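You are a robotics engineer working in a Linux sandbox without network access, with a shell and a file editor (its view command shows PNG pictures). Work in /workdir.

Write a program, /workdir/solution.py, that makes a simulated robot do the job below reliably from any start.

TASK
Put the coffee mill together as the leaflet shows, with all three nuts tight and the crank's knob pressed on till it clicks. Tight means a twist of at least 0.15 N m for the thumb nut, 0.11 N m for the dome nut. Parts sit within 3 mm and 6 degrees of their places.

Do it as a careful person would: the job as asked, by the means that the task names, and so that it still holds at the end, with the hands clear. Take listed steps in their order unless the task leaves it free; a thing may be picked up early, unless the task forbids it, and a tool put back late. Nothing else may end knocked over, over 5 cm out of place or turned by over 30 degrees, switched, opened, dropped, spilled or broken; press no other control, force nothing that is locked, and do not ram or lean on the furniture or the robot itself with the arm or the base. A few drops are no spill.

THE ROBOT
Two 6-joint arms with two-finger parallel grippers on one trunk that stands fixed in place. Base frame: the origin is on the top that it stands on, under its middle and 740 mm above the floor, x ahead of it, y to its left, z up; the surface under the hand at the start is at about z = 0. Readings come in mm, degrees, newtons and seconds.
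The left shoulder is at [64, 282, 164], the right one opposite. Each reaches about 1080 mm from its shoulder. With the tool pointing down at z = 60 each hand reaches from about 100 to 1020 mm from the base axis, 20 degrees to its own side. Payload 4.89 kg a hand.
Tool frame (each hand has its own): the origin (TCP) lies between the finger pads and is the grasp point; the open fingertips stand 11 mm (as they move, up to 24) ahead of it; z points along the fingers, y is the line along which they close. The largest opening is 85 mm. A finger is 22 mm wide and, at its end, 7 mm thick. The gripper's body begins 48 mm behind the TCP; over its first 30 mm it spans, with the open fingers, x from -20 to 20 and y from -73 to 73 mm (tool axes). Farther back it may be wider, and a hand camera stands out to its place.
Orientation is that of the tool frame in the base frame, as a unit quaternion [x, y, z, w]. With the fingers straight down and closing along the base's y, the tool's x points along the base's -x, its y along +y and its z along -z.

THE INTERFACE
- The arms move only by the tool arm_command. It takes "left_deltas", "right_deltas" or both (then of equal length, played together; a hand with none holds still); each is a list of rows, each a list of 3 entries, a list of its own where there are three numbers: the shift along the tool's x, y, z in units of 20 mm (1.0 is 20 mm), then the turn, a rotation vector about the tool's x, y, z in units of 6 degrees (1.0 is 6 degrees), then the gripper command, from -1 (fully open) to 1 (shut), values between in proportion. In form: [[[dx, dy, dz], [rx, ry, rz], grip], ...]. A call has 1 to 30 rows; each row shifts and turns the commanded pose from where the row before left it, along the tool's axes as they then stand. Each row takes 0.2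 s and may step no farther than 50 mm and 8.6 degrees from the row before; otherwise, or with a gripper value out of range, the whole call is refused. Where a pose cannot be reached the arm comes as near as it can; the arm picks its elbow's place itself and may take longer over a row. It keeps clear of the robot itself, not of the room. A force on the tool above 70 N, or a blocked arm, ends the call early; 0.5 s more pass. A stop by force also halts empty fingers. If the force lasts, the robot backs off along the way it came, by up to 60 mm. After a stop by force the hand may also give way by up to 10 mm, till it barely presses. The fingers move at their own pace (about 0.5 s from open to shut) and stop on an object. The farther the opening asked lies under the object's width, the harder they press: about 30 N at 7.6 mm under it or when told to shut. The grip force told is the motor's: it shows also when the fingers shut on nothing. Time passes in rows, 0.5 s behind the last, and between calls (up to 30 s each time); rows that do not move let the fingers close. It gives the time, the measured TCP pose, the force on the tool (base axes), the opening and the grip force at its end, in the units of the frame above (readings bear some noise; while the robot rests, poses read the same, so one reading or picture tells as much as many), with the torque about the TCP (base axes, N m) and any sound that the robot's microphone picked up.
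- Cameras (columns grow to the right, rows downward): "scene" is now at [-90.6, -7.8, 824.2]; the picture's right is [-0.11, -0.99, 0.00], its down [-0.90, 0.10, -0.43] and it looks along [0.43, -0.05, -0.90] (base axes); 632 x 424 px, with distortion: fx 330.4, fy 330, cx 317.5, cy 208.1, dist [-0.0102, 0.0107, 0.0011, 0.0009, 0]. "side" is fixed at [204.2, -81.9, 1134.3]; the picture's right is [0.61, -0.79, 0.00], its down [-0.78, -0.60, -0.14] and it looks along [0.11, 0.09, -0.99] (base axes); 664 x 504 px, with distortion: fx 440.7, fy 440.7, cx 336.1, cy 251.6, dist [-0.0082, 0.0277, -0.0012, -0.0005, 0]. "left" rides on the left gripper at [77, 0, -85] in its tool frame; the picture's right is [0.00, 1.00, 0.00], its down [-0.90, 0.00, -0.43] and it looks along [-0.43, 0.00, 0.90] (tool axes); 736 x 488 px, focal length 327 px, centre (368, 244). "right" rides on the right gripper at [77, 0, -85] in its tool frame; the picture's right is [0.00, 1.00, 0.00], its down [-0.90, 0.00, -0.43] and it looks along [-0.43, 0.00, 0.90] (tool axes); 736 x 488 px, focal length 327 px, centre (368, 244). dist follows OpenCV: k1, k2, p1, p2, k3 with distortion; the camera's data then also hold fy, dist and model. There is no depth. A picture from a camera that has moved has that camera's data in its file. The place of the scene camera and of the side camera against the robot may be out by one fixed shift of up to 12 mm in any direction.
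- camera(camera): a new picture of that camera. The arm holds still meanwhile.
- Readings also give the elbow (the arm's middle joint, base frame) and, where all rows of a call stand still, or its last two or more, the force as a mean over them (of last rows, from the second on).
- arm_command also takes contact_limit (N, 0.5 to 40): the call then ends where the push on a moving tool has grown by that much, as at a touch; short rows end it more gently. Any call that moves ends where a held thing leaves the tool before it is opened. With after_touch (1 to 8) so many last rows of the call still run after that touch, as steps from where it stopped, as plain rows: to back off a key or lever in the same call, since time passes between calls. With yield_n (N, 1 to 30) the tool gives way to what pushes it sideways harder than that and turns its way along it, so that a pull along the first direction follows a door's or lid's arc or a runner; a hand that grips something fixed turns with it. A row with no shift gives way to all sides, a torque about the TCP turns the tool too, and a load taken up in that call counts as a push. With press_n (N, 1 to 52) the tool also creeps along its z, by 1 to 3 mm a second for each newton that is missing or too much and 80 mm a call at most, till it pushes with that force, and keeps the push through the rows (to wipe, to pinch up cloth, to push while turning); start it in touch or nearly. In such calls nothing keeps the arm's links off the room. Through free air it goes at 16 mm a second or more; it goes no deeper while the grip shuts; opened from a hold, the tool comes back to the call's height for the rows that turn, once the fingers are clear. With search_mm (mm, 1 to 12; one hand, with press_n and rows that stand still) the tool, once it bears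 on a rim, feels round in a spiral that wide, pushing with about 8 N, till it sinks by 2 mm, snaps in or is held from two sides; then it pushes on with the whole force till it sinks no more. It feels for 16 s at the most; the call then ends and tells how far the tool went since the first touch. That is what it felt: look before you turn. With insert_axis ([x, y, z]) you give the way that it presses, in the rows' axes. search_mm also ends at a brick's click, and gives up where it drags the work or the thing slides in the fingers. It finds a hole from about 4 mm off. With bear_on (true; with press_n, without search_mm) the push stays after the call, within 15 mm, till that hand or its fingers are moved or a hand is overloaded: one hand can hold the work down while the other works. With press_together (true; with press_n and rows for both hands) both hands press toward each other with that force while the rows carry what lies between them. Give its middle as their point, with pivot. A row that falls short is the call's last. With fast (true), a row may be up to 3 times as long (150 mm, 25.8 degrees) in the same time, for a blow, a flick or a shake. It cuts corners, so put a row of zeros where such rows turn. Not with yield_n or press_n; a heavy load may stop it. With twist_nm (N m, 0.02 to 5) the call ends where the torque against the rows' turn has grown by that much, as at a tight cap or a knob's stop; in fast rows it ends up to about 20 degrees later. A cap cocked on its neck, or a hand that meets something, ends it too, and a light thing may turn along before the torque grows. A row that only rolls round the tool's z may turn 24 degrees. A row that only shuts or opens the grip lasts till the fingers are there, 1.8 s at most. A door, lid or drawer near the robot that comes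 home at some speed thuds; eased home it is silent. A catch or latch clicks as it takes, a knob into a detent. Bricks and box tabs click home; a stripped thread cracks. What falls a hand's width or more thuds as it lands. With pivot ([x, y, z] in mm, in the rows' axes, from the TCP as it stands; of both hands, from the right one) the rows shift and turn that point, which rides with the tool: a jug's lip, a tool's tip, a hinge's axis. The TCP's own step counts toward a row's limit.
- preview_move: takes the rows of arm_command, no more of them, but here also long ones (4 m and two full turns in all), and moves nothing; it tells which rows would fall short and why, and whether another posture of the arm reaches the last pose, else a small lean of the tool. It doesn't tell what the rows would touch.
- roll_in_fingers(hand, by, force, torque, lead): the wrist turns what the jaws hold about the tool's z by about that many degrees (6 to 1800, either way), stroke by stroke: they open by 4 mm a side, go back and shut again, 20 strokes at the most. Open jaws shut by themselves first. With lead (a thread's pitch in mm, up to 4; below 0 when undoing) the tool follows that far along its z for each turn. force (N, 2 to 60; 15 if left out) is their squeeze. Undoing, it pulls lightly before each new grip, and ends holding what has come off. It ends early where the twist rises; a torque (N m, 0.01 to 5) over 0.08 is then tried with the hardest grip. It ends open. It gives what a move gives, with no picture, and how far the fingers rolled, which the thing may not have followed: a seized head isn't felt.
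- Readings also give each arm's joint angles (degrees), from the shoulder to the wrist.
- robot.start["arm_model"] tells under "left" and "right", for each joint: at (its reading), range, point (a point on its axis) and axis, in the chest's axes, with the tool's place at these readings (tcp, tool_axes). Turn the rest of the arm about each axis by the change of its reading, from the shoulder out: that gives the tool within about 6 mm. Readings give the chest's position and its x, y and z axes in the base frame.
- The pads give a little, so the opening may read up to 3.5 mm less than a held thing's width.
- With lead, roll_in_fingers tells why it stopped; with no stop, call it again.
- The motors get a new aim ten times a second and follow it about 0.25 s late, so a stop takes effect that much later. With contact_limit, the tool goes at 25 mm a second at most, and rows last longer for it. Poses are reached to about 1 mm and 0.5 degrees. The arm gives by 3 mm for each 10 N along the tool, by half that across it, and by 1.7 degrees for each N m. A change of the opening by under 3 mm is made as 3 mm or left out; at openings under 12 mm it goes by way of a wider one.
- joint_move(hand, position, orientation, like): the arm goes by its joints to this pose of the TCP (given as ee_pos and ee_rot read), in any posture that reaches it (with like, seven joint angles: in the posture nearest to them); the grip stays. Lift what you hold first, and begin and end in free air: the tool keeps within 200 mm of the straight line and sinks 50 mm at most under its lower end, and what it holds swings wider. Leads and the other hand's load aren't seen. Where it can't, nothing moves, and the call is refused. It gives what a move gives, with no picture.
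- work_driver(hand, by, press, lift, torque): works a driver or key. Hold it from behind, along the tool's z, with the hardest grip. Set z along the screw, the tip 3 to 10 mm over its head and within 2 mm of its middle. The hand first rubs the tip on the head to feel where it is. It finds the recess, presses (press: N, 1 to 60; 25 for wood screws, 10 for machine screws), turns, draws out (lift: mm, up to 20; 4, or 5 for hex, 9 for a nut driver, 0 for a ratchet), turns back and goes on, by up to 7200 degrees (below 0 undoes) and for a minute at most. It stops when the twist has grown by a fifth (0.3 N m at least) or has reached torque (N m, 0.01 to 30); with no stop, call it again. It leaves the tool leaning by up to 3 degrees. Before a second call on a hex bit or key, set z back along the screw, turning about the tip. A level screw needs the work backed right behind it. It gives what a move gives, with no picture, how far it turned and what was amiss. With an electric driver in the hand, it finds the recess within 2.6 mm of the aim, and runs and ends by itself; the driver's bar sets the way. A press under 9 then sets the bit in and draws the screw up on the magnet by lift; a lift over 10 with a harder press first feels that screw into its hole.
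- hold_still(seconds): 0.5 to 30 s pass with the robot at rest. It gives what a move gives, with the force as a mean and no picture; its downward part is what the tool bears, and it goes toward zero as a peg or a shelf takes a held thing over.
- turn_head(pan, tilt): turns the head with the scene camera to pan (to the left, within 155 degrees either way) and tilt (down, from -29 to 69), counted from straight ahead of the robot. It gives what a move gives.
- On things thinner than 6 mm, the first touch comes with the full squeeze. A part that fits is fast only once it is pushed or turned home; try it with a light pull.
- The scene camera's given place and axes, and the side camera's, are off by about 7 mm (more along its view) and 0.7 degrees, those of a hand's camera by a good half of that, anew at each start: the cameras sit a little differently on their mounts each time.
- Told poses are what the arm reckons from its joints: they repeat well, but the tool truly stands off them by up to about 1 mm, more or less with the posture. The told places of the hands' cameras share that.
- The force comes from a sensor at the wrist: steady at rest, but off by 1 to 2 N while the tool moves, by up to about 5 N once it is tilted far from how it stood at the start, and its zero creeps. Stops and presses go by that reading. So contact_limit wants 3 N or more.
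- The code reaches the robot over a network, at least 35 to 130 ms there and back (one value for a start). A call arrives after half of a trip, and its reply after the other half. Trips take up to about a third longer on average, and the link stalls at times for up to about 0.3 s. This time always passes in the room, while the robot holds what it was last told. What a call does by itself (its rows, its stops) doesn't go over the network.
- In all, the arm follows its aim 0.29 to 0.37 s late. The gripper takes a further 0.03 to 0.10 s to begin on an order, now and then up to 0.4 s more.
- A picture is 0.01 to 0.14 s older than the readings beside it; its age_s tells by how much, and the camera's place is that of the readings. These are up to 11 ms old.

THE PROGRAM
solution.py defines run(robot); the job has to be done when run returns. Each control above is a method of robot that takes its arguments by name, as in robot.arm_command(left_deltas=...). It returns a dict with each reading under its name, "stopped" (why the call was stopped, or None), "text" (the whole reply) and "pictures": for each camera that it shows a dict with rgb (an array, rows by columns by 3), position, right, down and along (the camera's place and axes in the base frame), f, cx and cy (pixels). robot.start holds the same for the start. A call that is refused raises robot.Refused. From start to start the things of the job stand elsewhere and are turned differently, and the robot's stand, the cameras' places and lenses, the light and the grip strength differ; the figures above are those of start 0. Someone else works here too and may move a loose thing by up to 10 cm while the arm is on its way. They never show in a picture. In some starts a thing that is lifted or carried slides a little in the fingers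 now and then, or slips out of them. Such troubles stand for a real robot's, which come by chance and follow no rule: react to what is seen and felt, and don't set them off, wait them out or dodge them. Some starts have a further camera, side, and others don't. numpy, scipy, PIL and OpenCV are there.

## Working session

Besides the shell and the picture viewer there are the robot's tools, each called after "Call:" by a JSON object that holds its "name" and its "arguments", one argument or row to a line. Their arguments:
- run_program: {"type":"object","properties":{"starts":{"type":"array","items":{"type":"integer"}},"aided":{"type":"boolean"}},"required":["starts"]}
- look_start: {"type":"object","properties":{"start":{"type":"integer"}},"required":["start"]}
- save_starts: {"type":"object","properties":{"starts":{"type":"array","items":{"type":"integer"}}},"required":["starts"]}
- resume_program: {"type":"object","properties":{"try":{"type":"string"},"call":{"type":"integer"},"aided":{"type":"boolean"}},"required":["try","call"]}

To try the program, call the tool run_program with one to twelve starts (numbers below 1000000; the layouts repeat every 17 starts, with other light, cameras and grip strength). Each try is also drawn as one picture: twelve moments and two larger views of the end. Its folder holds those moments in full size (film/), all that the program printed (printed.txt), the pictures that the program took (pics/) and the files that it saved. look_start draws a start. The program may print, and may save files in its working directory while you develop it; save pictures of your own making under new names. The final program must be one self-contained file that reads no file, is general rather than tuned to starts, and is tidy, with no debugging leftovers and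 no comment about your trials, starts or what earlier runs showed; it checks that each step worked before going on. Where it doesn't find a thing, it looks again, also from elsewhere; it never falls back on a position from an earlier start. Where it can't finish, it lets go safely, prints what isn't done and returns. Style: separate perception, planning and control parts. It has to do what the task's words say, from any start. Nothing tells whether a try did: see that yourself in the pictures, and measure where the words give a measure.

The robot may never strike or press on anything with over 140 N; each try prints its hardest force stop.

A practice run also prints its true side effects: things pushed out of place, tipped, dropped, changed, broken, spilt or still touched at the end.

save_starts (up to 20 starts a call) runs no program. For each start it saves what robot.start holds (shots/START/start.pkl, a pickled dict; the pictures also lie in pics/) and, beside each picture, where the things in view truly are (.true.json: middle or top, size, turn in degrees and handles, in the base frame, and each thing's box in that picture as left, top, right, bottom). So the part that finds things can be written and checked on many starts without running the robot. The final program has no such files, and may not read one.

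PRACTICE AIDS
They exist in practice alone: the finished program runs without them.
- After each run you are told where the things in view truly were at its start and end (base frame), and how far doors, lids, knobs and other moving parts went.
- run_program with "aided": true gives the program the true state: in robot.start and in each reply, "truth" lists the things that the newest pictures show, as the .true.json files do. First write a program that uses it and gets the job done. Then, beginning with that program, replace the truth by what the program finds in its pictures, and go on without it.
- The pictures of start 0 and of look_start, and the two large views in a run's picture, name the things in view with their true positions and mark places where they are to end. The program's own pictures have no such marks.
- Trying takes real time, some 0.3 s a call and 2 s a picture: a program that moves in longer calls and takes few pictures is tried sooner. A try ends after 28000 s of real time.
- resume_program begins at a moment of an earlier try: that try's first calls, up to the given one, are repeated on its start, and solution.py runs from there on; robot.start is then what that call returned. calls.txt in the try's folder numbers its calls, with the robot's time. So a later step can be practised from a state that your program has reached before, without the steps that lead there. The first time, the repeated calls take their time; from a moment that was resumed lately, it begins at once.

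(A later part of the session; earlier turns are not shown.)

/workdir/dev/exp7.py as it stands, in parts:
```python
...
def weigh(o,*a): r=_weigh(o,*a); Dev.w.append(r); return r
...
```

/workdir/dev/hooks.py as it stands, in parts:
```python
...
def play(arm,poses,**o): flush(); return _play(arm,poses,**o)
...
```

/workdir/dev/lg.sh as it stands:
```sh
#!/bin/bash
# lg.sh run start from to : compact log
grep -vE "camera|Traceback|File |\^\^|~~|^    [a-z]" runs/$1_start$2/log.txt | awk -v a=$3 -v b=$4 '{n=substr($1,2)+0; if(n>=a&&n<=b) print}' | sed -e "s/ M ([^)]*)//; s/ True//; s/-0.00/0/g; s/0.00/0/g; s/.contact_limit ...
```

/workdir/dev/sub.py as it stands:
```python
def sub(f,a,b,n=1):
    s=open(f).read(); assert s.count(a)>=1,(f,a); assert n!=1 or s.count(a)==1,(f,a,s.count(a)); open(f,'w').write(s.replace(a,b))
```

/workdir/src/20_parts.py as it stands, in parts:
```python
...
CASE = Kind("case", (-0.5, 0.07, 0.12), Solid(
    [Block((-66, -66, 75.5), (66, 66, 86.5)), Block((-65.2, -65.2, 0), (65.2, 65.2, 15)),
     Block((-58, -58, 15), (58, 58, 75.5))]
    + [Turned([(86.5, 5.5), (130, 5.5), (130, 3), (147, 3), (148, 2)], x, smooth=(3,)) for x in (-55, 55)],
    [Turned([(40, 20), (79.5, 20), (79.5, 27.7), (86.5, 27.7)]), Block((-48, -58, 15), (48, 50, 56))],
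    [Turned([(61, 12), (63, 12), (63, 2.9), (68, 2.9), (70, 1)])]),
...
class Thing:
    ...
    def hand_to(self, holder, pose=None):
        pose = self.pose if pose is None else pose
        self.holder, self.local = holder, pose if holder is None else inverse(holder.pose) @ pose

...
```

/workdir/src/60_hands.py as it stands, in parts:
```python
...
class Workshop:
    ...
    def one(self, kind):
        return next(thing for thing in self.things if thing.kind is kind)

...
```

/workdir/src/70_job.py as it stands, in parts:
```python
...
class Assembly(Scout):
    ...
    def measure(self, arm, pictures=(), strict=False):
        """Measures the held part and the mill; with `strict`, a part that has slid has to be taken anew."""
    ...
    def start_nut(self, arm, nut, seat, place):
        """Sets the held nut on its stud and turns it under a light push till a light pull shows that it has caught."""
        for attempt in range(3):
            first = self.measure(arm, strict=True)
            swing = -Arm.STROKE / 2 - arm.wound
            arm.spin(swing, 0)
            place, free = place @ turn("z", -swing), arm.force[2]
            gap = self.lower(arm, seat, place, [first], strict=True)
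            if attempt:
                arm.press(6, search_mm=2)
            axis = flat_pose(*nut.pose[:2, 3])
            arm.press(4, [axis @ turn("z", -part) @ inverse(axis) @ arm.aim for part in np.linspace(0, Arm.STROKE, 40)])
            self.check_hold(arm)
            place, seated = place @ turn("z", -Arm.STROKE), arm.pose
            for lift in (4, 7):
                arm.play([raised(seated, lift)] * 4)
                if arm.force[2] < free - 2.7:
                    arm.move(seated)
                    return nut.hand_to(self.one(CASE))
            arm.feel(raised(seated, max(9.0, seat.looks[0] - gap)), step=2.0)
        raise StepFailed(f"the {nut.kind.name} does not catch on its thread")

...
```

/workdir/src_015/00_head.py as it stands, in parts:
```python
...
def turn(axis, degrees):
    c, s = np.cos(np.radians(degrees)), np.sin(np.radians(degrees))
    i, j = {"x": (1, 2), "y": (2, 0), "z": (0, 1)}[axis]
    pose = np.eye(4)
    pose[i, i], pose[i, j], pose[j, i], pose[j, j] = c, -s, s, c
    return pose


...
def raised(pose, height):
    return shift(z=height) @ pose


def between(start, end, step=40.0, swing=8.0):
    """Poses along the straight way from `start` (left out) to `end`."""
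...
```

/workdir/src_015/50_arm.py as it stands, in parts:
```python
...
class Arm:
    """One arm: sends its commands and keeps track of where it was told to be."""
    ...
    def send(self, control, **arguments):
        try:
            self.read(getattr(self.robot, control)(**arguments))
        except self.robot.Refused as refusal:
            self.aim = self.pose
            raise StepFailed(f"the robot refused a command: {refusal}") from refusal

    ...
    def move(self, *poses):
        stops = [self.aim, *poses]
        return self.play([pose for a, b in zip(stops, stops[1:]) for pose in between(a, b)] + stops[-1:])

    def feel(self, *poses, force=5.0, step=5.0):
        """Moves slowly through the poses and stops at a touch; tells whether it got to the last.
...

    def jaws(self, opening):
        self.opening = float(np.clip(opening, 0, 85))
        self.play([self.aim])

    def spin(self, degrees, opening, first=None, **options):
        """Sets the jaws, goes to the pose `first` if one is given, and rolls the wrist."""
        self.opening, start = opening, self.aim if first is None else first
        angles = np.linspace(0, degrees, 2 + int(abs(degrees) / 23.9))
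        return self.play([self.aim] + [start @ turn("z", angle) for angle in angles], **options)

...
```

View /workdir/runs/017_start104/film.png

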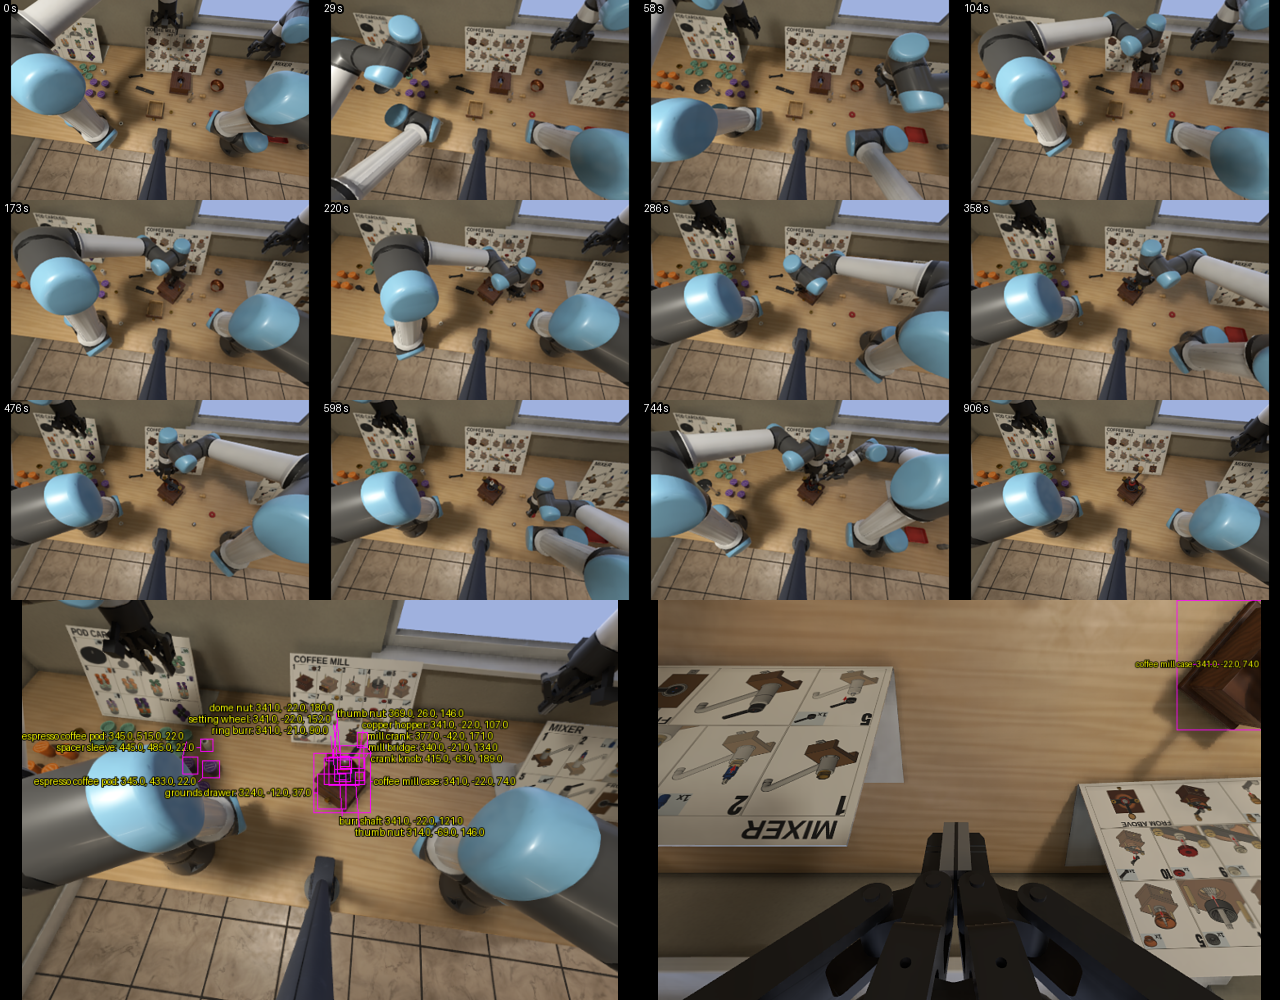

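```bash
cd /workdir && cat > /tmp/e3.py <<'EOF'
import sys; sys.path.insert(0,'dev')
from sub import sub
f='src/70_job.py'
sub(f,'''        for attempt in range(3):
            first = self.measure(arm, strict=True)
            swing = -Arm.STROKE / 2 - arm.wound
            arm.spin(swing, 0)
            place, free = place @ turn("z", -swing), arm.force[2]
''','''        free = arm.weigh()
        for attempt in range(3):
            first = self.measure(arm, strict=True)
            swing = -Arm.STROKE / 2 - arm.wound
            arm.spin(swing, 0)
            place = place @ turn("z", -swing)
''')
sub(f,'''            for lift in (4, 7):
                arm.play([raised(seated, lift)] * 4)
                if arm.force[2] < free - 2.7:
                    arm.move(seated)
                    return nut.hand_to(self.one(CASE))
            arm.feel(raised(seated, max(9.0, seat.looks[0] - gap)), step=2.0)
''','''            for lift in (4, 7, max(12.0, seat.looks[0] - gap)):
                arm.play(between(arm.aim, raised(seated, lift), 4.1))
                if arm.weigh() > free + 1.4:
                    arm.play(between(arm.aim, seated, 4.1) + [seated])
                    return nut.hand_to(self.one(CASE))
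''')
f='src/50_arm.py'
sub(f,'''    def jaws(self, opening):''','''    def weigh(self):
        """The downward pull on the tool at rest."""
        self.send("hold_still", seconds=1.0)
        return -self.force[2]

    def jaws(self, opening):''')
EOF
python3 /tmp/e3.py; ./build.sh dev/hooks.py dev/exp7.py; python3 dev/fake.py 4; grep -h "hold" runs/017_*/log.txt | head; for s in 104 115; do bash dev/lg.sh 017 $s 0 1000 | grep -E "roll|snap|STANDOFF|LEAVE" | cut -c1-260; done
```

```text
2452 solution.py
4 The coffee mill is put together.
t 721.4000000000145 calls 319 cpu 61
   cpu 50
[143 343s] hold r 0 {'seconds': 0.7} pos (313.4 -70.2 170.6) F (0.9 0.5 -9.5) M (0.02 0.04 0.00) gap 22.1 | 
[174 462s] hold r 0 {'seconds': 0.7} pos (368.4 25.4 171.0) F (-0.8 -0.9 -9.2) M (0.02 -0.08 0.00) gap 24.0 | 
[344 900s] hold r 0 {'seconds': 0.7} pos (415.5 -62.5 277.4) F (0.4 -0.2 -0.7) M (0.04 0.06 -0.01) gap 0.0 | 
[179 432s] hold r 0 {'seconds': 0.7} pos (214.9 -51.8 171.1) F (0.7 3.8 -4.2) M (0.01 0.03 0.02) gap 22.5 | 
[220 572s] hold r 0 {'seconds': 0.7} pos (421.8 -459.2 380.2) F (0.1 -0.3 -0.2) M (0.05 0.01 -0.01) gap 41.6 | 
[354 952s] hold r 0 {'seconds': 0.7} pos (335.6 -131.9 166.7) F (1.8 1.0 1.0) M (-0.16 0.04 0.18) gap 23.9 | 
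[692 1953s] hold r 0 {'seconds': 0.7} pos (382.7 78.9 332.6) F (0.2 -0.7 0.8) M (0.06 -0.06 -0.08) gap 85.3 | 
[787 2264s] hold r 0 {'seconds': 0.7} pos (419.6 -460.7 378.1) F (-0.3 -0.3 0.4) M (0.06 -0.09 -0.02) gap 85.3 | 
[140 334s] hold r 0 {'seconds': 0.7} pos (247.3 -27.9 170.8) F (-1.2 1.3 -5.6) M (-0.07 0.01 0.06) gap 22.4 | 
[171 450s] hold r 0 {'seconds': 0.7} pos (351.6 -64.4 170.4) F (1.0 0.8 -6.7) M (-0.08 0.15 0.03) gap 22.0 | 
[81 227s]     STANDOFF burr shaft 0.6
[84 229s]     LEAVE burr shaft sup 0.66/0.98 0.55/1.00
[96 261s]     STANDOFF ring burr -0.1
[99 263s]     LEAVE ring burr sup 0.71/0.90 0.76/0.90
[110 286s]     STANDOFF hopper 0.4
[113 288s]     LEAVE hopper sup 0.70/0.69 0.87/0.62
[124 307s]     STANDOFF bridge 0.2
[127 310s]     LEAVE bridge sup 0.75/0.93 0.76/0.93
[139 330s]     STANDOFF thumb nut 5.6
[156 426s] roll r 0 {'by': 1800, 'force': 15, 'torque': 0.22, 'lead': 1.0} pos (313.7 -70.1 167.4) F (-0.1 0.1 0.0) gap 34.4 | fingers rolled: 288.0 / strokes: 4 / stopped: the twist at the 
[170 450s]     STANDOFF thumb nut 6.1
[189 536s] roll r 0 {'by': 1800, 'force': 15, 'torque': 0.22, 'lead': 1.0} pos (368.8 25.7 165.9) F (0.2 -0.5 0.0) gap 34.4 | fingers rolled: 0.0 / strokes: 2 / stopped: the twist at the wri
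[209 579s]     STANDOFF bush 0.5
[212 582s]     LEAVE bush sup 0.74/1.00 0.82/0.80
[230 620s]     STANDOFF setting wheel 0.0
[233 622s]     LEAVE setting wheel sup 0.73/1.00 0.63/0.91
[250 659s]     STANDOFF crank -0.3
[253 661s]     LEAVE crank sup 0.78/0.99 0.78/0.99 0.76/0.99
[280 718s]     STANDOFF dome nut 8.9
[298 805s] roll l 0 {'by': 1800, 'force': 15, 'torque': 0.17, 'lead': 1.0} pos (340.8 -21.8 194.1) F (0.0 0.2 0.0) gap 39.1 | fingers rolled: 36.0 / strokes: 2 / stopped: the twist at the wr
[335 886s]     STANDOFF knob 0.9
[338 889s]     LEAVE knob sup 0.68/1.00 0.68/1.00 0.57/1.00
[342 898s] r 5 {'press_n': 14, 'insert_axis': '(0.01 0 1.00)'} pos (415.3 -62.4 232.9) F (0.6 -0.8 11.5) gap 0.0 | heard: snap
[81 232s]     STANDOFF burr shaft 0.9
[84 235s]     LEAVE burr shaft sup 0.74/0.96 0.73/1.00
[94 257s]     STANDOFF ring burr 1.0
[97 259s]     LEAVE ring burr sup 0.76/0.90 0.86/0.90
[107 278s]     STANDOFF hopper 0.2
[110 280s]     LEAVE hopper sup 0.75/0.69 0.86/0.64
[121 300s]     STANDOFF bridge 0.5
[124 302s]     LEAVE bridge sup 0.79/0.93 0.82/0.93
[136 321s]     STANDOFF thumb nut 5.7
[153 416s] roll r 0 {'by': 1800, 'force': 15, 'torque': 0.22, 'lead': 1.0} pos (248.0 -27.1 167.1) F (-0.1 0.2 0.3) gap 34.4 | fingers rolled: 291.0 / strokes: 4 / stopped: the twist at the 
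[167 438s]     STANDOFF thumb nut 6.2
[184 532s] roll r 0 {'by': 1800, 'force': 15, 'torque': 0.22, 'lead': 1.0} pos (351.8 -64.7 167.3) F (0.5 -0.3 -1.2) gap 34.4 | fingers rolled: 291.0 / strokes: 4 / stopped: the twist at the
[195 557s]     STANDOFF bush -0.5
[198 559s]     LEAVE bush sup 0.68/0.97 0.77/0.79
[206 576s]     STANDOFF setting wheel -0.3
[209 578s]     LEAVE setting wheel sup 0.66/0.97 0.54/0.88
[236 633s]     STANDOFF crank 0.0
[239 636s]     LEAVE crank sup 0.73/0.98 0.73/0.98 0.73/0.98
[257 675s]     STANDOFF dome nut 5.2
[268 700s]     STANDOFF dome nut 5.8
[285 814s] roll l 0 {'by': 1800, 'force': 15, 'torque': 0.17, 'lead': 1.0} pos (300.4 -46.5 193.3) F (0.2 0.0 -0.1) gap 37.7 | fingers rolled: 283.0 / strokes: 5 / stopped: the twist at the 
[337 921s]     STANDOFF knob 0.4
[340 924s]     LEAVE knob sup 0.66/1.00 0.66/1.00 0.56/1.00
[345 934s] r 5 {'press_n': 24, 'insert_axis': '(0 0 1.00)'} pos (271.3 -126.7 231.9) F (-0.5 -4.1 23.4) gap 0.0 | heard: snap
```

```bash
cd /workdir && grep -E "^\[(18[3-9]|29[3-8]) " runs/017_start104/log.txt | cut -c1-420; grep -h "roll" runs/017_*/log.txt | sed 's/.*| //' | cut -c1-300
```

```text
[183 500s] arm_ r 16 {'twist_nm': 0.09} pos (368.8 25.8 169.9) F (0.2 0.3 0.0) M (-0.01 0.03 0.05) gap 22.1 | 
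[184 504s] arm_ r 16  pos (368.8 25.8 169.9) F (-0.2 -0.5 0.1) M (0.07 0.00 0.00) gap 33.6 | 
[185 511s] arm_ r 16 {'twist_nm': 0.09} pos (368.8 25.6 169.3) F (0.3 0.2 0.0) M (0.03 -0.01 0.02) gap 22.1 | 
[186 516s] arm_ r 16  pos (369.0 25.7 168.9) F (0.2 0.5 0.1) M (-0.06 0.04 0.02) gap 33.6 | 
[187 520s] arm_ r 16 {'twist_nm': 0.09} pos (368.8 25.9 168.3) F (-0.2 -0.4 0.4) M (0.10 0.08 -0.19) gap 22.3 | stopped in row 16 (right hand): the torque grew by the amount asked; the commanded pose is now the measured one
[188 524s] arm_ r 12  pos (368.8 25.7 165.8) F (0.1 -0.1 -0.1) M (0.02 0.01 0.01) gap 33.6 | 
[189 536s] roll r 0 {'by': 1800, 'force': 15, 'torque': 0.22, 'lead': 1.0} pos (368.8 25.7 165.9) F (0.2 -0.5 0.0) M (0.07 0.04 0.01) gap 34.4 | fingers rolled: 0.0 / strokes: 2 / stopped: the twist at the wrist rose to the torque asked for
[293 771s] arm_ l 16  pos (339.1 -22.0 196.2) F (0.1 0.3 0.1) M (-0.03 -0.01 -0.01) gap 35.5 | 
[294 777s] arm_ l 16 {'twist_nm': 0.09} pos (339.1 -21.5 195.8) F (0.7 1.2 0.0) M (0.13 -0.03 0.00) gap 24.8 | 
[295 781s] arm_ l 16  pos (338.6 -22.1 196.4) F (0.1 0.4 0.3) M (-0.07 -0.01 -0.01) gap 35.5 | 
[296 786s] arm_ l 16 {'twist_nm': 0.09} pos (339.0 -22.0 195.7) F (0.2 -1.1 0.7) M (-0.09 -0.01 -0.02) gap 24.8 | stopped in row 16 (left hand): the torque grew by the amount asked; the commanded pose is now the measured one
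[297 790s] arm_ l 11  pos (340.1 -21.1 195.1) F (-0.3 -0.1 -0.3) M (0.02 -0.03 0.02) gap 35.5 | 
[298 805s] roll l 0 {'by': 1800, 'force': 15, 'torque': 0.17, 'lead': 1.0} pos (340.8 -21.8 194.1) F (0.0 0.2 0.0) M (-0.02 -0.04 -0.01) gap 39.1 | fingers rolled: 36.0 / strokes: 2 / stopped: the twist at the wrist rose to the torque asked for
fingers rolled: 288.0 / strokes: 4 / stopped: the twist at the wrist rose to the torque asked for
fingers rolled: 0.0 / strokes: 2 / stopped: the twist at the wrist rose to the torque asked for
fingers rolled: 36.0 / strokes: 2 / stopped: the twist at the wrist rose to the torque asked for
fingers rolled: 292.0 / strokes: 4 / stopped: the twist at the wrist rose to the torque asked for
fingers rolled: 318.0 / strokes: 4 / stopped: the twist at the wrist rose to the torque asked for
fingers rolled: 291.0 / strokes: 4 / stopped: the twist at the wrist rose to the torque asked for
fingers rolled: 291.0 / strokes: 4 / stopped: the twist at the wrist rose to the torque asked for
fingers rolled: 283.0 / strokes: 5 / stopped: the twist at the wrist rose to the torque asked for
fingers rolled: 292.0 / strokes: 4 / stopped: the twist at the wrist rose to the torque asked for
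fingers rolled: 317.0 / strokes: 4 / stopped: the twist at the wrist rose to the torque asked for
```

Call:
{"name": "run_program", "arguments": {
  "starts": [119,105,107,108,109,110,111,112],
  "aided": true
}}

```text
start 119: the program ran to its end; ended at 1006 s after 385 calls; force stops 0; side effects: none; picture: runs/018_start119/film.png
truly, at the start (base frame, mm): coffee mill case middle [254.0, 8.0, 74.0], turned -93.0 degrees; grounds drawer middle [187.0, 174.0, 23.0], turned 173.0 degrees; burr shaft middle [227.0, -297.0, 58.0], turned -33.0 degrees; ring burr middle [193.0, -399.0, 10.0], turned -124.0 degrees; copper hopper middle [200.0, -177.0, 20.0], turned -120.0 degrees; mill bridge middle [290.0, 375.0, 5.0], turned -177.0 degrees; nylon bush middle [190.0, 358.0, 5.0], turned 119.0 degrees; setting wheel middle [355.0, -335.0, 4.0], turned -175.0 degrees; mill crank middle [131.0, 1.0, 13.0], turned 87.0 degrees; thumb nut middle [365.0, 263.0, 7.0], turned -144.0 degrees; thumb nut middle [314.0, 159.0, 7.0], turned -19.0 degrees; dome nut middle [369.0, -246.0, 10.0], turned 171.0 degrees; crank knob middle [324.0, -187.0, 15.0], turned 84.0 degrees; mill leaflet middle [561.0, 9.0, 133.0], turned -93.0 degrees; spacer sleeve middle [395.0, 535.0, 22.0], turned 90.0 degrees; espresso coffee pod middle [295.0, 483.0, 22.0], turned -64.0 degrees
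truly, at the end (base frame, mm): coffee mill case middle [338.0, 21.0, 74.0], turned -126.0 degrees; grounds drawer middle [323.0, 33.0, 37.0], turned -126.0 degrees; burr shaft middle [339.0, 21.0, 121.0], turned -133.0 degrees; ring burr middle [339.0, 22.0, 90.0], turned 119.0 degrees; copper hopper middle [339.0, 21.0, 107.0], turned -97.0 degrees; mill bridge middle [339.0, 21.0, 134.0], turned 54.0 degrees; nylon bush middle [340.0, 21.0, 143.0], turned 40.0 degrees; setting wheel middle [340.0, 21.0, 152.0], turned 177.0 degrees; mill crank middle [374.0, -4.0, 170.0], turned -36.0 degrees; thumb nut middle [371.0, 66.0, 146.0], turned -15.0 degrees; thumb nut middle [306.0, -23.0, 146.0], turned 76.0 degrees; dome nut middle [341.0, 20.0, 180.0], turned 117.0 degrees; crank knob middle [409.0, -30.0, 187.0], turned 158.0 degrees; spacer sleeve middle [395.0, 535.0, 22.0], turned 90.0 degrees; espresso coffee pod middle [295.0, 483.0, 22.0], turned -64.0 degrees; espresso coffee pod middle [295.0, 565.0, 22.0], turned -81.0 degrees
The coffee mill is put together.
t 1006.1 calls 385 cpu 165

start 105: the program ran to its end; ended at 944 s after 338 calls; force stops 0; side effects: none; picture: runs/018_start105/film.png
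truly, at the start (base frame, mm): coffee mill case middle [346.0, 45.0, 74.0], turned -99.0 degrees; grounds drawer middle [192.0, 4.0, 23.0], turned 178.0 degrees; burr shaft middle [87.0, -37.0, 58.0], turned -69.0 degrees; ring burr middle [417.0, 175.0, 10.0], turned -77.0 degrees; copper hopper middle [435.0, -93.0, 20.0], turned -91.0 degrees; mill bridge middle [426.0, 444.0, 5.0], turned 3.0 degrees; nylon bush middle [202.0, 153.0, 5.0], turned -90.0 degrees; setting wheel middle [335.0, -199.0, 4.0], turned 146.0 degrees; mill crank middle [168.0, 252.0, 13.0], turned 173.0 degrees; thumb nut middle [377.0, 383.0, 7.0], turned 9.0 degrees; thumb nut middle [300.0, 209.0, 7.0], turned 30.0 degrees; dome nut middle [457.0, -180.0, 10.0], turned -179.0 degrees; crank knob middle [186.0, -220.0, 15.0], turned 17.0 degrees; mill leaflet middle [623.0, 61.0, 133.0], turned -88.0 degrees; espresso coffee pod middle [345.0, 533.0, 22.0], turned -64.0 degrees; spacer sleeve middle [445.0, 585.0, 22.0], turned 90.0 degrees
truly, at the end (base frame, mm): coffee mill case middle [348.0, 45.0, 74.0], turned -101.0 degrees; grounds drawer middle [328.0, 48.0, 37.0], turned -100.0 degrees; burr shaft middle [349.0, 45.0, 121.0], turned 73.0 degrees; ring burr middle [348.0, 44.0, 90.0], turned -103.0 degrees; copper hopper middle [349.0, 44.0, 107.0], turned -67.0 degrees; mill bridge middle [349.0, 44.0, 134.0], turned -100.0 degrees; nylon bush middle [349.0, 45.0, 143.0], turned -116.0 degrees; setting wheel middle [350.0, 45.0, 152.0], turned 128.0 degrees; mill crank middle [391.0, 37.0, 170.0], turned -10.0 degrees; thumb nut middle [358.0, 99.0, 146.0], turned -105.0 degrees; thumb nut middle [338.0, -9.0, 146.0], turned -132.0 degrees; dome nut middle [350.0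, 45.0, 180.0], turned 94.0 degrees; crank knob middle [434.0, 29.0, 187.0], turned -32.0 degrees; tap leaflet middle [434.0, -670.0, 133.0], turned -90.0 degrees; espresso coffee pod middle [345.0, 533.0, 22.0], turned -64.0 degrees; spacer sleeve middle [445.0, 585.0, 22.0], turned 90.0 degrees
The coffee mill is put together.
t 943.6 calls 338 cpu 156

start 107: the program ran to its end; ended at 982 s after 379 calls; force stops 0; side effects: none; picture: runs/018_start107/film.png
truly, at the start (base frame, mm): coffee mill case middle [346.0, -7.0, 74.0], turned 57.0 degrees; grounds drawer middle [81.0, 187.0, 23.0], turned 47.0 degrees; burr shaft middle [399.0, -381.0, 58.0], turned -173.0 degrees; ring burr middle [234.0, -341.0, 10.0], turned -92.0 degrees; copper hopper middle [386.0, -177.0, 20.0], turned -77.0 degrees; mill bridge middle [496.0, 263.0, 5.0], turned 63.0 degrees; nylon bush middle [374.0, 123.0, 5.0], turned 12.0 degrees; setting wheel middle [198.0, -75.0, 4.0], turned -136.0 degrees; mill crank middle [321.0, 233.0, 13.0], turned 74.0 degrees; thumb nut middle [472.0, 49.0, 7.0], turned 27.0 degrees; thumb nut middle [223.0, 10.0, 7.0], turned 89.0 degrees; dome nut middle [224.0, -160.0, 10.0], turned 116.0 degrees; crank knob middle [478.0, -320.0, 15.0], turned 117.0 degrees; mill leaflet middle [619.0, -90.0, 133.0], turned -90.0 degrees; espresso coffee pod middle [345.0, 383.0, 22.0], turned -64.0 degrees; spacer sleeve middle [445.0, 435.0, 22.0], turned 90.0 degrees
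truly, at the end (base frame, mm): coffee mill case middle [340.0, 5.0, 74.0], turned 21.0 degrees; grounds drawer middle [346.0, -13.0, 37.0], turned 21.0 degrees; burr shaft middle [340.0, 5.0, 121.0], turned 14.0 degrees; ring burr middle [340.0, 5.0, 90.0], turned -102.0 degrees; copper hopper middle [339.0, 6.0, 107.0], turned -44.0 degrees; mill bridge middle [340.0, 5.0, 134.0], turned 20.0 degrees; nylon bush middle [340.0, 5.0, 143.0], turned -36.0 degrees; setting wheel middle [340.0, 5.0, 152.0], turned -115.0 degrees; mill crank middle [325.0, 44.0, 171.0], turned 111.0 degrees; thumb nut middle [391.0, 24.0, 146.0], turned -141.0 degrees; thumb nut middle [288.0, -15.0, 146.0], turned -96.0 degrees; dome nut middle [339.0, 5.0, 180.0], turned 98.0 degrees; crank knob middle [309.0, 85.0, 188.0], turned 156.0 degrees; spacer sleeve middle [445.0, 435.0, 22.0], turned 90.0 degrees; espresso coffee pod middle [345.0, 465.0, 22.0], turned -81.0 degrees; espresso coffee pod middle [345.0, 383.0, 22.0], turned -64.0 degrees
Trying again: the drawer still stands 2 mm out.
The coffee mill is put together.
t 982.2 calls 379 cpu 160

start 108: the program ran to its end; ended at 278 s after 105 calls; force stops 9, the hardest at 78 N; side effects: none; picture: runs/018_start108/film.png
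truly, at the start (base frame, mm): coffee mill case middle [405.0, 19.0, 74.0], turned -75.0 degrees; grounds drawer middle [169.0, 88.0, 23.0], turned -85.0 degrees; burr shaft middle [465.0, -112.0, 58.0], turned -128.0 degrees; ring burr middle [538.0, -253.0, 10.0], turned -92.0 degrees; copper hopper middle [100.0, -198.0, 20.0], turned -132.0 degrees; mill bridge middle [485.0, 332.0, 5.0], turned -31.0 degrees; nylon bush middle [226.0, 264.0, 5.0], turned -117.0 degrees; setting wheel middle [163.0, -13.0, 4.0], turned -104.0 degrees; mill crank middle [429.0, 181.0, 13.0], turned -96.0 degrees; thumb nut middle [328.0, 147.0, 7.0], turned -72.0 degrees; thumb nut middle [211.0, 402.0, 7.0], turned 88.0 degrees; dome nut middle [278.0, -127.0, 10.0], turned 102.0 degrees; crank knob middle [442.0, -326.0, 15.0], turned -3.0 degrees; mill leaflet middle [616.0, 48.0, 133.0], turned -89.0 degrees
truly, at the end (base frame, mm): coffee mill case middle [469.0, 32.0, 74.0], turned -78.0 degrees; grounds drawer middle [329.0, 6.0, 23.0], turned 102.0 degrees; burr shaft middle [465.0, -112.0, 58.0], turned -128.0 degrees; ring burr middle [538.0, -253.0, 10.0], turned -92.0 degrees; copper hopper middle [100.0, -198.0, 20.0], turned -132.0 degrees; mill bridge middle [485.0, 332.0, 5.0], turned -31.0 degrees; nylon bush middle [226.0, 264.0, 5.0], turned -117.0 degrees; setting wheel middle [163.0, -13.0, 4.0], turned -104.0 degrees; mill crank middle [429.0, 181.0, 13.0], turned -96.0 degrees; thumb nut middle [328.0, 147.0, 7.0], turned -72.0 degrees; thumb nut middle [211.0, 402.0, 7.0], turned 88.0 degrees; dome nut middle [278.0, -127.0, 10.0], turned 102.0 degrees; crank knob middle [442.0, -326.0, 15.0], turned -3.0 degrees; espresso coffee pod middle [345.0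, 483.0, 22.0], turned -64.0 degrees; spacer sleeve middle [445.0, 535.0, 22.0], turned 90.0 degrees; espresso coffee pod middle [345.0, 565.0, 22.0], turned -81.0 degrees
Trying again: the case is no longer in its place.
Trying again: the left arm stopped on its way: stopped in row 11 (left hand): the force on the tool passed its limit at 70 N (the readings are from after the stop); the commanded pose is now the measured one.
Trying again: the left arm stopped on its way: stopped in row 7 (left hand): the force on the tool passed its limit at 78 N (the readings are from after the stop); the commanded pose is now the measured one.
Trying again: the left arm stopped on its way: stopped in row 6 (left hand): the force on the tool passed its limit at 70 N (the readings are from after the stop); the commanded pose is now the measured one.
Trying again: the left arm stopped on its way: stopped in row 6 (left hand): the force on the tool passed its limit at 70 N (the readings are from after the stop); the commanded pose is now the measured one.
Trying again: the left arm stopped on its way: stopped in row 7 (left hand): the force on the tool passed its limit at 78 N (the readings are from after the stop); the commanded pose is now the measured one.
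Trying again: the left arm stopped on its way: stopped in row 11 (left hand): the force on the tool passed its limit at 70 N (the readings are from after the stop); the commanded pose is now the measured one.
Trying again: the left arm stopped on its way: stopped in row 6 (left hand): the force on the tool passed its limit at 70 N (the readings are from after the stop); the commanded pose is now the measured one.
Trying again: the left arm stopped on its way: stopped in row 11 (left hand): the force on the tool passed its limit at 70 N (the readings are from after the stop); the commanded pose is now the measured one.
Stopped: the left arm stopped on its way: stopped in row 11 (left hand): the force on the tool passed its limit at 70 N (the readings are from after the stop); the commanded pose is now the measured one. Not done: put in the drawer; fit the burr shaft; fit the ring burr; fit the hopper; fit the bridge; tighten the first thumb nut; tighten the second thumb nut; fit the bush; fit the setting wheel; fit the crank; tighten the dome nut; turn the crank as the leaflet shows; press on the knob; check the crank's direction.
t 278.4 calls 105 cpu 111

start 109: the program ran to its end; ended at 1102 s after 419 calls; force stops 0; side effects: none; picture: runs/018_start109/film.png
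truly, at the start (base frame, mm): coffee mill case middle [259.0, -37.0, 74.0], turned -81.0 degrees; grounds drawer middle [462.0, 380.0, 23.0], turned 65.0 degrees; burr shaft middle [194.0, -274.0, 10.0], turned 94.0 degrees; ring burr middle [118.0, -32.0, 10.0], turned -25.0 degrees; copper hopper middle [219.0, 137.0, 20.0], turned -171.0 degrees; mill bridge middle [422.0, 197.0, 5.0], turned -95.0 degrees; nylon bush middle [305.0, 95.0, 5.0], turned 106.0 degrees; setting wheel middle [268.0, -306.0, 4.0], turned -108.0 degrees; mill crank middle [229.0, 286.0, 13.0], turned 120.0 degrees; thumb nut middle [265.0, 390.0, 7.0], turned -38.0 degrees; thumb nut middle [28.0, 91.0, 7.0], turned 107.0 degrees; dome nut middle [184.0, -229.0, 10.0], turned -141.0 degrees; crank knob middle [394.0, -93.0, 15.0], turned 5.0 degrees; mill leaflet middle [562.0, 34.0, 133.0], turned -90.0 degrees; spacer sleeve middle [395.0, 535.0, 22.0], turned 90.0 degrees
truly, at the end (base frame, mm): coffee mill case middle [278.0, -17.0, 74.0], turned -1.0 degrees; grounds drawer middle [277.0, -36.0, 37.0], turned -1.0 degrees; burr shaft middle [278.0, -16.0, 121.0], turned 81.0 degrees; ring burr middle [278.0, -16.0, 90.0], turned -55.0 degrees; copper hopper middle [278.0, -17.0, 107.0], turned -117.0 degrees; mill bridge middle [278.0, -16.0, 134.0], turned 178.0 degrees; nylon bush middle [278.0, -16.0, 143.0], turned 71.0 degrees; setting wheel middle [278.0, -16.0, 152.0], turned -82.0 degrees; mill crank middle [280.0, 26.0, 170.0], turned 88.0 degrees; thumb nut middle [223.0, -16.0, 146.0], turned 1.0 degrees; thumb nut middle [333.0, -18.0, 146.0], turned -50.0 degrees; dome nut middle [278.0, -15.0, 180.0], turned -3.0 degrees; crank knob middle [281.0, 70.0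, 188.0], turned -9.0 degrees; spacer sleeve middle [395.0, 535.0, 22.0], turned 90.0 degrees; espresso coffee pod middle [295.0, 483.0, 22.0], turned -64.0 degrees; espresso coffee pod middle [295.0, 565.0, 22.0], turned -81.0 degrees
The coffee mill is put together.
t 1101.5 calls 419 cpu 215

start 110: the program ran to its end; ended at 943 s after 361 calls; force stops 0; side effects: none; picture: runs/018_start110/film.png
truly, at the start (base frame, mm): coffee mill case middle [321.0, -197.0, 74.0], turned -38.0 degrees; grounds drawer middle [279.0, 180.0, 23.0], turned 172.0 degrees; burr shaft middle [188.0, -138.0, 58.0], turned -114.0 degrees; ring burr middle [118.0, -282.0, 10.0], turned 62.0 degrees; mill bridge middle [317.0, 288.0, 5.0], turned -5.0 degrees; nylon bush middle [167.0, 108.0, 5.0], turned 12.0 degrees; setting wheel middle [94.0, -121.0, 4.0], turned -67.0 degrees; mill crank middle [91.0, 205.0, 13.0], turned 122.0 degrees; thumb nut middle [375.0, 203.0, 7.0], turned -4.0 degrees; thumb nut middle [315.0, -11.0, 7.0], turned -12.0 degrees; dome nut middle [298.0, 62.0, 10.0], turned 133.0 degrees; crank knob middle [439.0, -410.0, 15.0], turned 136.0 degrees; mill leaflet middle [553.0, -58.0, 133.0], turned -96.0 degrees; tap leaflet middle [384.0, -770.0, 133.0], turned -90.0 degrees
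truly, at the end (base frame, mm): coffee mill case middle [321.0, -42.0, 74.0], turned -3.0 degrees; grounds drawer middle [320.0, -61.0, 37.0], turned -3.0 degrees; burr shaft middle [320.0, -42.0, 121.0], turned 171.0 degrees; ring burr middle [321.0, -42.0, 90.0], turned -32.0 degrees; copper hopper middle [322.0, -42.0, 107.0], turned 126.0 degrees; mill bridge middle [320.0, -42.0, 134.0], turned -3.0 degrees; nylon bush middle [320.0, -42.0, 143.0], turned -39.0 degrees; setting wheel middle [320.0, -42.0, 152.0], turned -81.0 degrees; mill crank middle [322.0, 0.0, 171.0], turned 87.0 degrees; thumb nut middle [266.0, -39.0, 146.0], turned 161.0 degrees; thumb nut middle [376.0, -46.0, 146.0], turned 39.0 degrees; dome nut middle [320.0, -41.0, 180.0], turned 79.0 degrees; crank knob middle [324.0, 44.0, 188.0], turned 156.0 degrees; spacer sleeve middle [395.0, 485.0, 22.0], turned 90.0 degrees; espresso coffee pod middle [295.0, 433.0, 22.0], turned -64.0 degrees; espresso coffee pod middle [295.0, 515.0, 22.0], turned -81.0 degrees
The coffee mill is put together.
t 943.2 calls 361 cpu 162

start 111: the program ran to its end; ended at 1041 s after 408 calls; force stops 0; side effects: none; picture: runs/018_start111/film.png
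truly, at the start (base frame, mm): coffee mill case middle [326.0, -39.0, 74.0], turned 90.0 degrees; grounds drawer middle [322.0, 106.0, 23.0], turned -85.0 degrees; burr shaft middle [205.0, 22.0, 58.0], turned 46.0 degrees; ring burr middle [288.0, -221.0, 10.0], turned 172.0 degrees; copper hopper middle [415.0, -206.0, 20.0], turned 145.0 degrees; mill bridge middle [498.0, 339.0, 5.0], turned -4.0 degrees; nylon bush middle [188.0, 108.0, 5.0], turned 59.0 degrees; setting wheel middle [185.0, -327.0, 4.0], turned -143.0 degrees; mill crank middle [448.0, 1.0, 13.0], turned 117.0 degrees; thumb nut middle [400.0, 269.0, 7.0], turned -143.0 degrees; thumb nut middle [390.0, 207.0, 7.0], turned -119.0 degrees; dome nut middle [145.0, -258.0, 10.0], turned -165.0 degrees; crank knob middle [383.0, -412.0, 15.0], turned -89.0 degrees; mill leaflet middle [611.0, 2.0, 133.0], turned -93.0 degrees
truly, at the end (base frame, mm): coffee mill case middle [340.0, -64.0, 74.0], turned -176.0 degrees; grounds drawer middle [339.0, -43.0, 37.0], turned -176.0 degrees; burr shaft middle [340.0, -64.0, 121.0], turned 177.0 degrees; ring burr middle [340.0, -64.0, 90.0], turned 175.0 degrees; copper hopper middle [340.0, -64.0, 107.0], turned 159.0 degrees; mill bridge middle [340.0, -63.0, 134.0], turned 4.0 degrees; nylon bush middle [340.0, -64.0, 143.0], turned 21.0 degrees; setting wheel middle [340.0, -64.0, 152.0], turned -171.0 degrees; mill crank middle [343.0, -106.0, 171.0], turned -86.0 degrees; thumb nut middle [395.0, -61.0, 146.0], turned -33.0 degrees; thumb nut middle [285.0, -68.0, 146.0], turned -155.0 degrees; dome nut middle [340.0, -64.0, 180.0], turned 22.0 degrees; crank knob middle [346.0, -149.0, 189.0], turned 108.0 degrees; spacer sleeve middle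 [445.0, 485.0, 22.0], turned 90.0 degrees; espresso coffee pod middle [345.0, 433.0, 22.0], turned -64.0 degrees; espresso coffee pod middle [345.0, 515.0, 22.0], turned -81.0 degrees
Trying again: the right arm has no clear way to [499. 340.  65.].
Trying again: the thumb nut has slid in the fingers.
Trying again: the knob has not stayed in its place.
The coffee mill is put together.
t 1041.3 calls 408 cpu 179

start 112: the program ran to its end; ended at 1169 s after 436 calls; force stops 0; side effects: none; picture: runs/018_start112/film.png
truly, at the start (base frame, mm): coffee mill case middle [168.0, -68.0, 74.0], turned -2.0 degrees; grounds drawer middle [157.0, 144.0, 23.0], turned 38.0 degrees; burr shaft middle [249.0, -245.0, 58.0], turned 87.0 degrees; ring burr middle [315.0, -289.0, 10.0], turned 7.0 degrees; copper hopper middle [387.0, -12.0, 20.0], turned 100.0 degrees; mill bridge middle [447.0, 211.0, 5.0], turned 94.0 degrees; nylon bush middle [396.0, 95.0, 5.0], turned -79.0 degrees; mill crank middle [209.0, 310.0, 13.0], turned -48.0 degrees; thumb nut middle [334.0, 155.0, 7.0], turned 16.0 degrees; thumb nut middle [528.0, 244.0, 7.0], turned -11.0 degrees; dome nut middle [483.0, -49.0, 10.0], turned -20.0 degrees; crank knob middle [387.0, -406.0, 15.0], turned -174.0 degrees; mill leaflet middle [624.0, -44.0, 133.0], turned -89.0 degrees; tap leaflet middle [434.0, -770.0, 133.0], turned -90.0 degrees
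truly, at the end (base frame, mm): coffee mill case middle [262.0, -82.0, 74.0], turned 35.0 degrees; grounds drawer middle [274.0, -98.0, 37.0], turned 35.0 degrees; burr shaft middle [262.0, -82.0, 121.0], turned -152.0 degrees; ring burr middle [262.0, -82.0, 90.0], turned 86.0 degrees; copper hopper middle [263.0, -83.0, 107.0], turned 84.0 degrees; mill bridge middle [263.0, -83.0, 134.0], turned 35.0 degrees; nylon bush middle [263.0, -82.0, 143.0], turned -112.0 degrees; setting wheel middle [263.0, -82.0, 152.0], turned 87.0 degrees; mill crank middle [239.0, -48.0, 171.0], turned 125.0 degrees; thumb nut middle [307.0, -51.0, 146.0], turned -172.0 degrees; thumb nut middle [217.0, -114.0, 146.0], turned -18.0 degrees; dome nut middle [262.0, -82.0, 180.0], turned 179.0 degrees; crank knob middle [214.0, -12.0, 188.0], turned -41.0 degrees; spacer sleeve middle [445.0, 485.0, 22.0], turned 90.0 degrees; espresso coffee pod middle [345.0, 433.0, 22.0], turned -64.0 degrees; espresso coffee pod middle [345.0, 515.0, 22.0], turned -81.0 degrees
Trying again: the thumb nut has slid in the fingers.
Trying again: the thumb nut has slid in the fingers.
Trying again: the thumb nut has slid in the fingers.
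Trying again: the thumb nut has slid in the fingers.
Trying again: the thumb nut has slid in the fingers.
Trying again: the thumb nut slipped out of the fingers.
The coffee mill is put together.
t 1169.1 calls 436 cpu 182
```

```bash
cd /workdir; bash dev/lg.sh 018 108 40 92 200
```

```text
[40 104s]     spot case change (0.75 -0.13 -0.94 0 0 0.02) at (405.7 17.6 -1.6) sup 0.82/1.00
[40 104s]     FIND drawer (197 90 -1) yaw 95 up 1.0 (0.56) next 0 6
[40 104s]     FIND hopper (99 -200 -0) yaw -0 up 1.0 (0.81) next 0 13
[40 104s]     FIND ring burr (538 -255 -0) yaw 0 up 1.0 (0.85) next 0.33 18
[40 104s]     FIND bridge (485 331 -0) yaw 149 up 1.0 (0.76) next 0.31 6
[40 104s]     FIND crank (433 222 -0) yaw -96 up 1.0 (0.64) next 0 18
[40 104s]     FIND setting wheel (163 -13 -0) yaw 0 up 1.0 (0.65) next 0 1
[40 104s]     FIND bush (226 264 -0) yaw 0 up 1.0 (0.76) next 0.33 18
[40 104s]     FIND thumb nut (328 147 -0) yaw -0 up 1.0 (0.70) next 0.58 4
[40 104s]     FIND thumb nut (211 402 -0) yaw 0 up 1.0 (0.58) next 0 2
[40 104s]     FIND burr shaft (464 -113 -0) yaw 0 up 1.0 (0.58) next 0.41 12
[40 104s]     FIND knob (462 -328 11) yaw 178 up 0.2 (0.46) next 0.15 39
[40 104s]     FIND dome nut (278 -129 -0) yaw -0 up 1.0 (0.74) next 0.39 30
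[40 104s] CHECKPOINT parts
[41 137s] r 10  pos (420.1 -460.1 380.0) F (0.3 0.1 0.3) gap 85.3
[42 140s] l 10  pos (262.8 -20.3 163.2) F (0.6 0.1 -0.2) gap 85.3
[43 140s]     spot case change (1.54 0.45 -0.89 0 0 -0.12) at (406.8 18.4 -3.0) sup 0.69/0.72
[43 140s]     LINTEL yaw -75 0.566
[43 140s] TAKE drawer left cost 1.9 lean -20 touch 23.0 yaw 5>-165 from (197 90 -1) to (273 -17 13) cpu 96
[44 146s] l 9  pos (221.2 48.2 88.9) F (-0.8 0.1 0.0) gap 24.4
[45 146s]     spot drawer change (-7.79 -5.55 0.02 0 0 0.58) at (189.1 84.6 -0.8) sup 0.64/0.83
[46 150s] l 14 {cl: 8.0} pos (212.1 42.7 37.5) F (-1.3 0.7 0.5) gap 24.4
[47 151s] l 1  pos (212.2 42.7 37.4) F (-1.0 0.7 0.6) gap 4.7
[48 151s]     gauge_gripped drawer None change (1.01 -0.21 0.37 0.01 0 -0.04) at (188.5 83.8 -2.8) sup 0.62/0.57
[49 158s] l 30  pos (241.0 19.6 99.2) F (3.5 0.1 3.2) gap 5.2
[50 160s] l 3  pos (240.5 20.0 57.4) F (-0.8 -0.4 -0.3) gap 4.7
[51 160s]     gauge_carried drawer False change (0 0 0 0 0 0) at (271.5 -18.6 18.1) sup 0.17/0.56 0.27/0.62
[51 160s]     spot case change (-0.02 -0.63 0.34 0 0 0.13) at (406.8 17.7 -2.7) sup 0.50/0.36
[52 161s] l 2 {cl: 5.0} pos (244.7 21.0 53.4) F (-1.6 -0.8 -0.4) gap 5.2
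[53 165s] l 16 {cl: 7.0} pos (320.2 39.2 51.9) F (-2.2 -0.6 1.5) gap 5.2
[54 166s] l 1  pos (320.3 39.3 51.8) F (1.5 -0.2 0.0) gap 24.7
[55 168s] l 3  pos (309.3 36.4 91.0) F (1.9 -0.2 -0.5) gap 24.7
[56 169s] l 1  pos (309.2 36.8 132.1) F (2.0 -0.3 -0.6) gap 24.7
[57 171s] l 7  pos (258.8 -21.7 52.3) F (1.9 -0.3 0.3) gap 0.0
[58 176s] l 18 {cl: 10.0} pos (308.0 -9.5 53.1) F (-2.3 -1.5 4.7) gap 0.0
[59 177s] l 4  pos (258.1 -21.7 121.9) F (2.4 -0.2 -0.5) gap 0.0
[60 177s]     spot case False change (0 0 0 0 0 0) at (406.8 17.7 -2.7) sup 0.02/0.45
[60 177s]     spot case False change (0 0 0 0 0 0) at (406.8 17.7 -2.7) sup 0.12/0.51
[60 177s] TROUBLE the case is no longer in its place
[60 177s] RECOVER
[61 182s] l 10  pos (356.4 -42.4 230.3) F (2.2 -0.1 -0.2) gap 85.3
[63 185s] l 9  pos (466.4 17.8 229.9) F (2.1 -0.2 0.2) gap 85.3
[65 188s] l 9  pos (357.2 78.0 229.7) F (2.8 -0.3 0.3) gap 85.3
[66 188s]     spot thumb nut change (1.63 -0.87 -0.06 0 0 0) at (329.7 146.3 -0.2) sup 0.81/1.00
[66 188s]     spot burr shaft change (1.04 1.24 -0.07 0 0 0) at (465.4 -112.0 -0.1) sup 0.64/1.00
[66 188s]     spot dome nut change (2.12 1.74 0 0 0 0) at (280.0 -127.0 -0.0) sup 0.78/1.00
[66 188s]     FIND case (471 32 -1) yaw 102 up 1.0 (0.71) next 0 6
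[67 195s] l 10  pos (471.2 31.9 249.7) F (-0.4 0.2 0.2) gap 85.3
[68 195s]     spot case change (-0.27 -0.26 -0.85 0 0 0.20) at (471.1 31.9 -1.6) sup 0.76/1.00
[69 199s] l 11  pos (361.4 7.5 70.4) F (0.4 -0.8 2.6) gap 0.0 | stops so far: 1, the hardest at 70 N / ROW 11 : the force on the tool passed its limit at 70 N (the readings are from after the stop); t
[69 199s] TROUBLE the left arm stopped on its way: ROW 11 : the force on the tool passed its limit at 70 N (the readings are from after the stop); the commanded pose is now the measured one
[69 199s] RECOVER
[70 202s] l 11  pos (470.1 31.4 250.1) F (0.0 0.0 -0.2) gap 0.0 | stops so far: 1, the hardest at 70 N
[71 202s]     spot case change (-1.73 -0.55 -0.07 0 0 0.03) at (469.4 31.4 -1.6) sup 0.75/1.00
[72 206s] l 11  pos (358.7 7.1 69.2) F (-6.3 10.3 44.5) gap 0.0 | stops so far: 1, the hardest at 70 N
[73 207s] hold r 0 {'seconds': 0.7} pos (420.0 -460.1 380.2) F (-0.1 0.1 -0.1) gap 85.3 | stops so far: 1, the hardest at 70 N
[74 209s] l 7  pos (360.0 6.4 69.7) F (0.0 0.4 5.0) gap 0.0 | stops so far: 2, the hardest at 78 N / ROW 7 : the force on the tool passed its limit at 78 N (the readings are from after the stop); the 
[74 209s] TROUBLE the left arm stopped on its way: ROW 7 : the force on the tool passed its limit at 78 N (the readings are from after the stop); the commanded pose is now the measured one
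[74 209s] RECOVER
[75 213s] l 11  pos (470.1 33.3 248.5) F (-0.2 -0.3 -0.4) gap 0.0 | stops so far: 2, the hardest at 78 N
[76 213s]     spot case change (0.07 0.04 -0.19 0 0 -0.05) at (469.5 31.4 -1.8) sup 0.76/1.00
[77 216s] l 11  pos (358.7 7.7 68.9) F (-4.1 9.9 44.0) gap 0.0 | stops so far: 2, the hardest at 78 N
[78 218s] hold r 0 {'seconds': 0.7} pos (420.0 -460.0 380.2) F (-0.2 -0.1 0.2) gap 85.3 | stops so far: 2, the hardest at 78 N
[79 220s] l 7  pos (360.1 7.3 69.0) F (0.2 0.1 2.5) gap 0.0 | stops so far: 3, the hardest at 78 N / ROW 6 : the force on the tool passed its limit at 70 N (the readings are from after the stop); the 
[79 220s] TROUBLE the left arm stopped on its way: ROW 6 : the force on the tool passed its limit at 70 N (the readings are from after the stop); the commanded pose is now the measured one
[79 220s] RECOVER
[80 223s] l 11  pos (469.1 31.9 250.1) F (-0.6 -0.5 -0.4) gap 0.0 | stops so far: 3, the hardest at 78 N
[81 223s]     spot case change (-0.04 0.06 0.19 0 0 0) at (469.4 31.5 -1.6) sup 0.75/1.00
[82 226s] l 11  pos (358.4 6.8 68.5) F (-5.7 10.1 40.2) gap 0.0 | stops so far: 3, the hardest at 78 N
[83 228s] hold r 0 {'seconds': 0.7} pos (420.0 -460.0 380.2) F (-0.3 -0.1 -0.4) gap 85.3 | stops so far: 3, the hardest at 78 N
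[84 230s] l 7  pos (360.4 7.0 69.0) F (0.6 -0.4 2.0) gap 0.0 | stops so far: 4, the hardest at 78 N / ROW 6 : the force on the tool passed its limit at 70 N (the readings are from after the stop); the
[84 230s] TROUBLE the left arm stopped on its way: ROW 6 : the force on the tool passed its limit at 70 N (the readings are from after the stop); the commanded pose is now the measured one
[84 230s] RECOVER
[85 233s] l 11  pos (468.8 31.3 250.4) F (-0.2 -0.1 -0.2) gap 0.0 | stops so far: 4, the hardest at 78 N
[86 233s]     spot case change (0.03 -0.08 0.01 0 0 0.04) at (469.5 31.4 -1.6) sup 0.75/1.00
[87 237s] l 11  pos (358.6 7.2 68.0) F (-6.4 9.9 39.6) gap 0.0 | stops so far: 4, the hardest at 78 N
[88 238s] hold r 0 {'seconds': 0.7} pos (420.0 -460.1 380.2) F (-0.2 -0.1 -0.1) gap 85.3 | stops so far: 4, the hardest at 78 N
[89 240s] l 7  pos (360.1 6.1 68.7) F (-0.1 0.0 6.3) gap 0.0 | stops so far: 5, the hardest at 78 N / ROW 7 : the force on the tool passed its limit at 78 N (the readings are from after the stop); the
[89 240s] TROUBLE the left arm stopped on its way: ROW 7 : the force on the tool passed its limit at 78 N (the readings are from after the stop); the commanded pose is now the measured one
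[89 240s] RECOVER
[90 244s] l 11  pos (470.1 32.4 249.3) F (-0.2 -0.2 0.0) gap 0.0 | stops so far: 5, the hardest at 78 N
[91 244s]     spot case change (-0.02 -0.07 -0.15 0 0 -0.01) at (469.5 31.3 -1.8) sup 0.77/1.00
[92 247s] l 11  pos (360.1 8.0 68.4) F (0.4 -1.0 3.1) gap 0.0 | stops so far: 6, the hardest at 78 N / ROW 11 : the force on the tool passed its limit at 70 N (the readings are from after the stop); t
[92 247s] TROUBLE the left arm stopped on its way: ROW 11 : the force on the tool passed its limit at 70 N (the readings are from after the stop); the commanded pose is now the measured one
[92 247s] RECOVER
```

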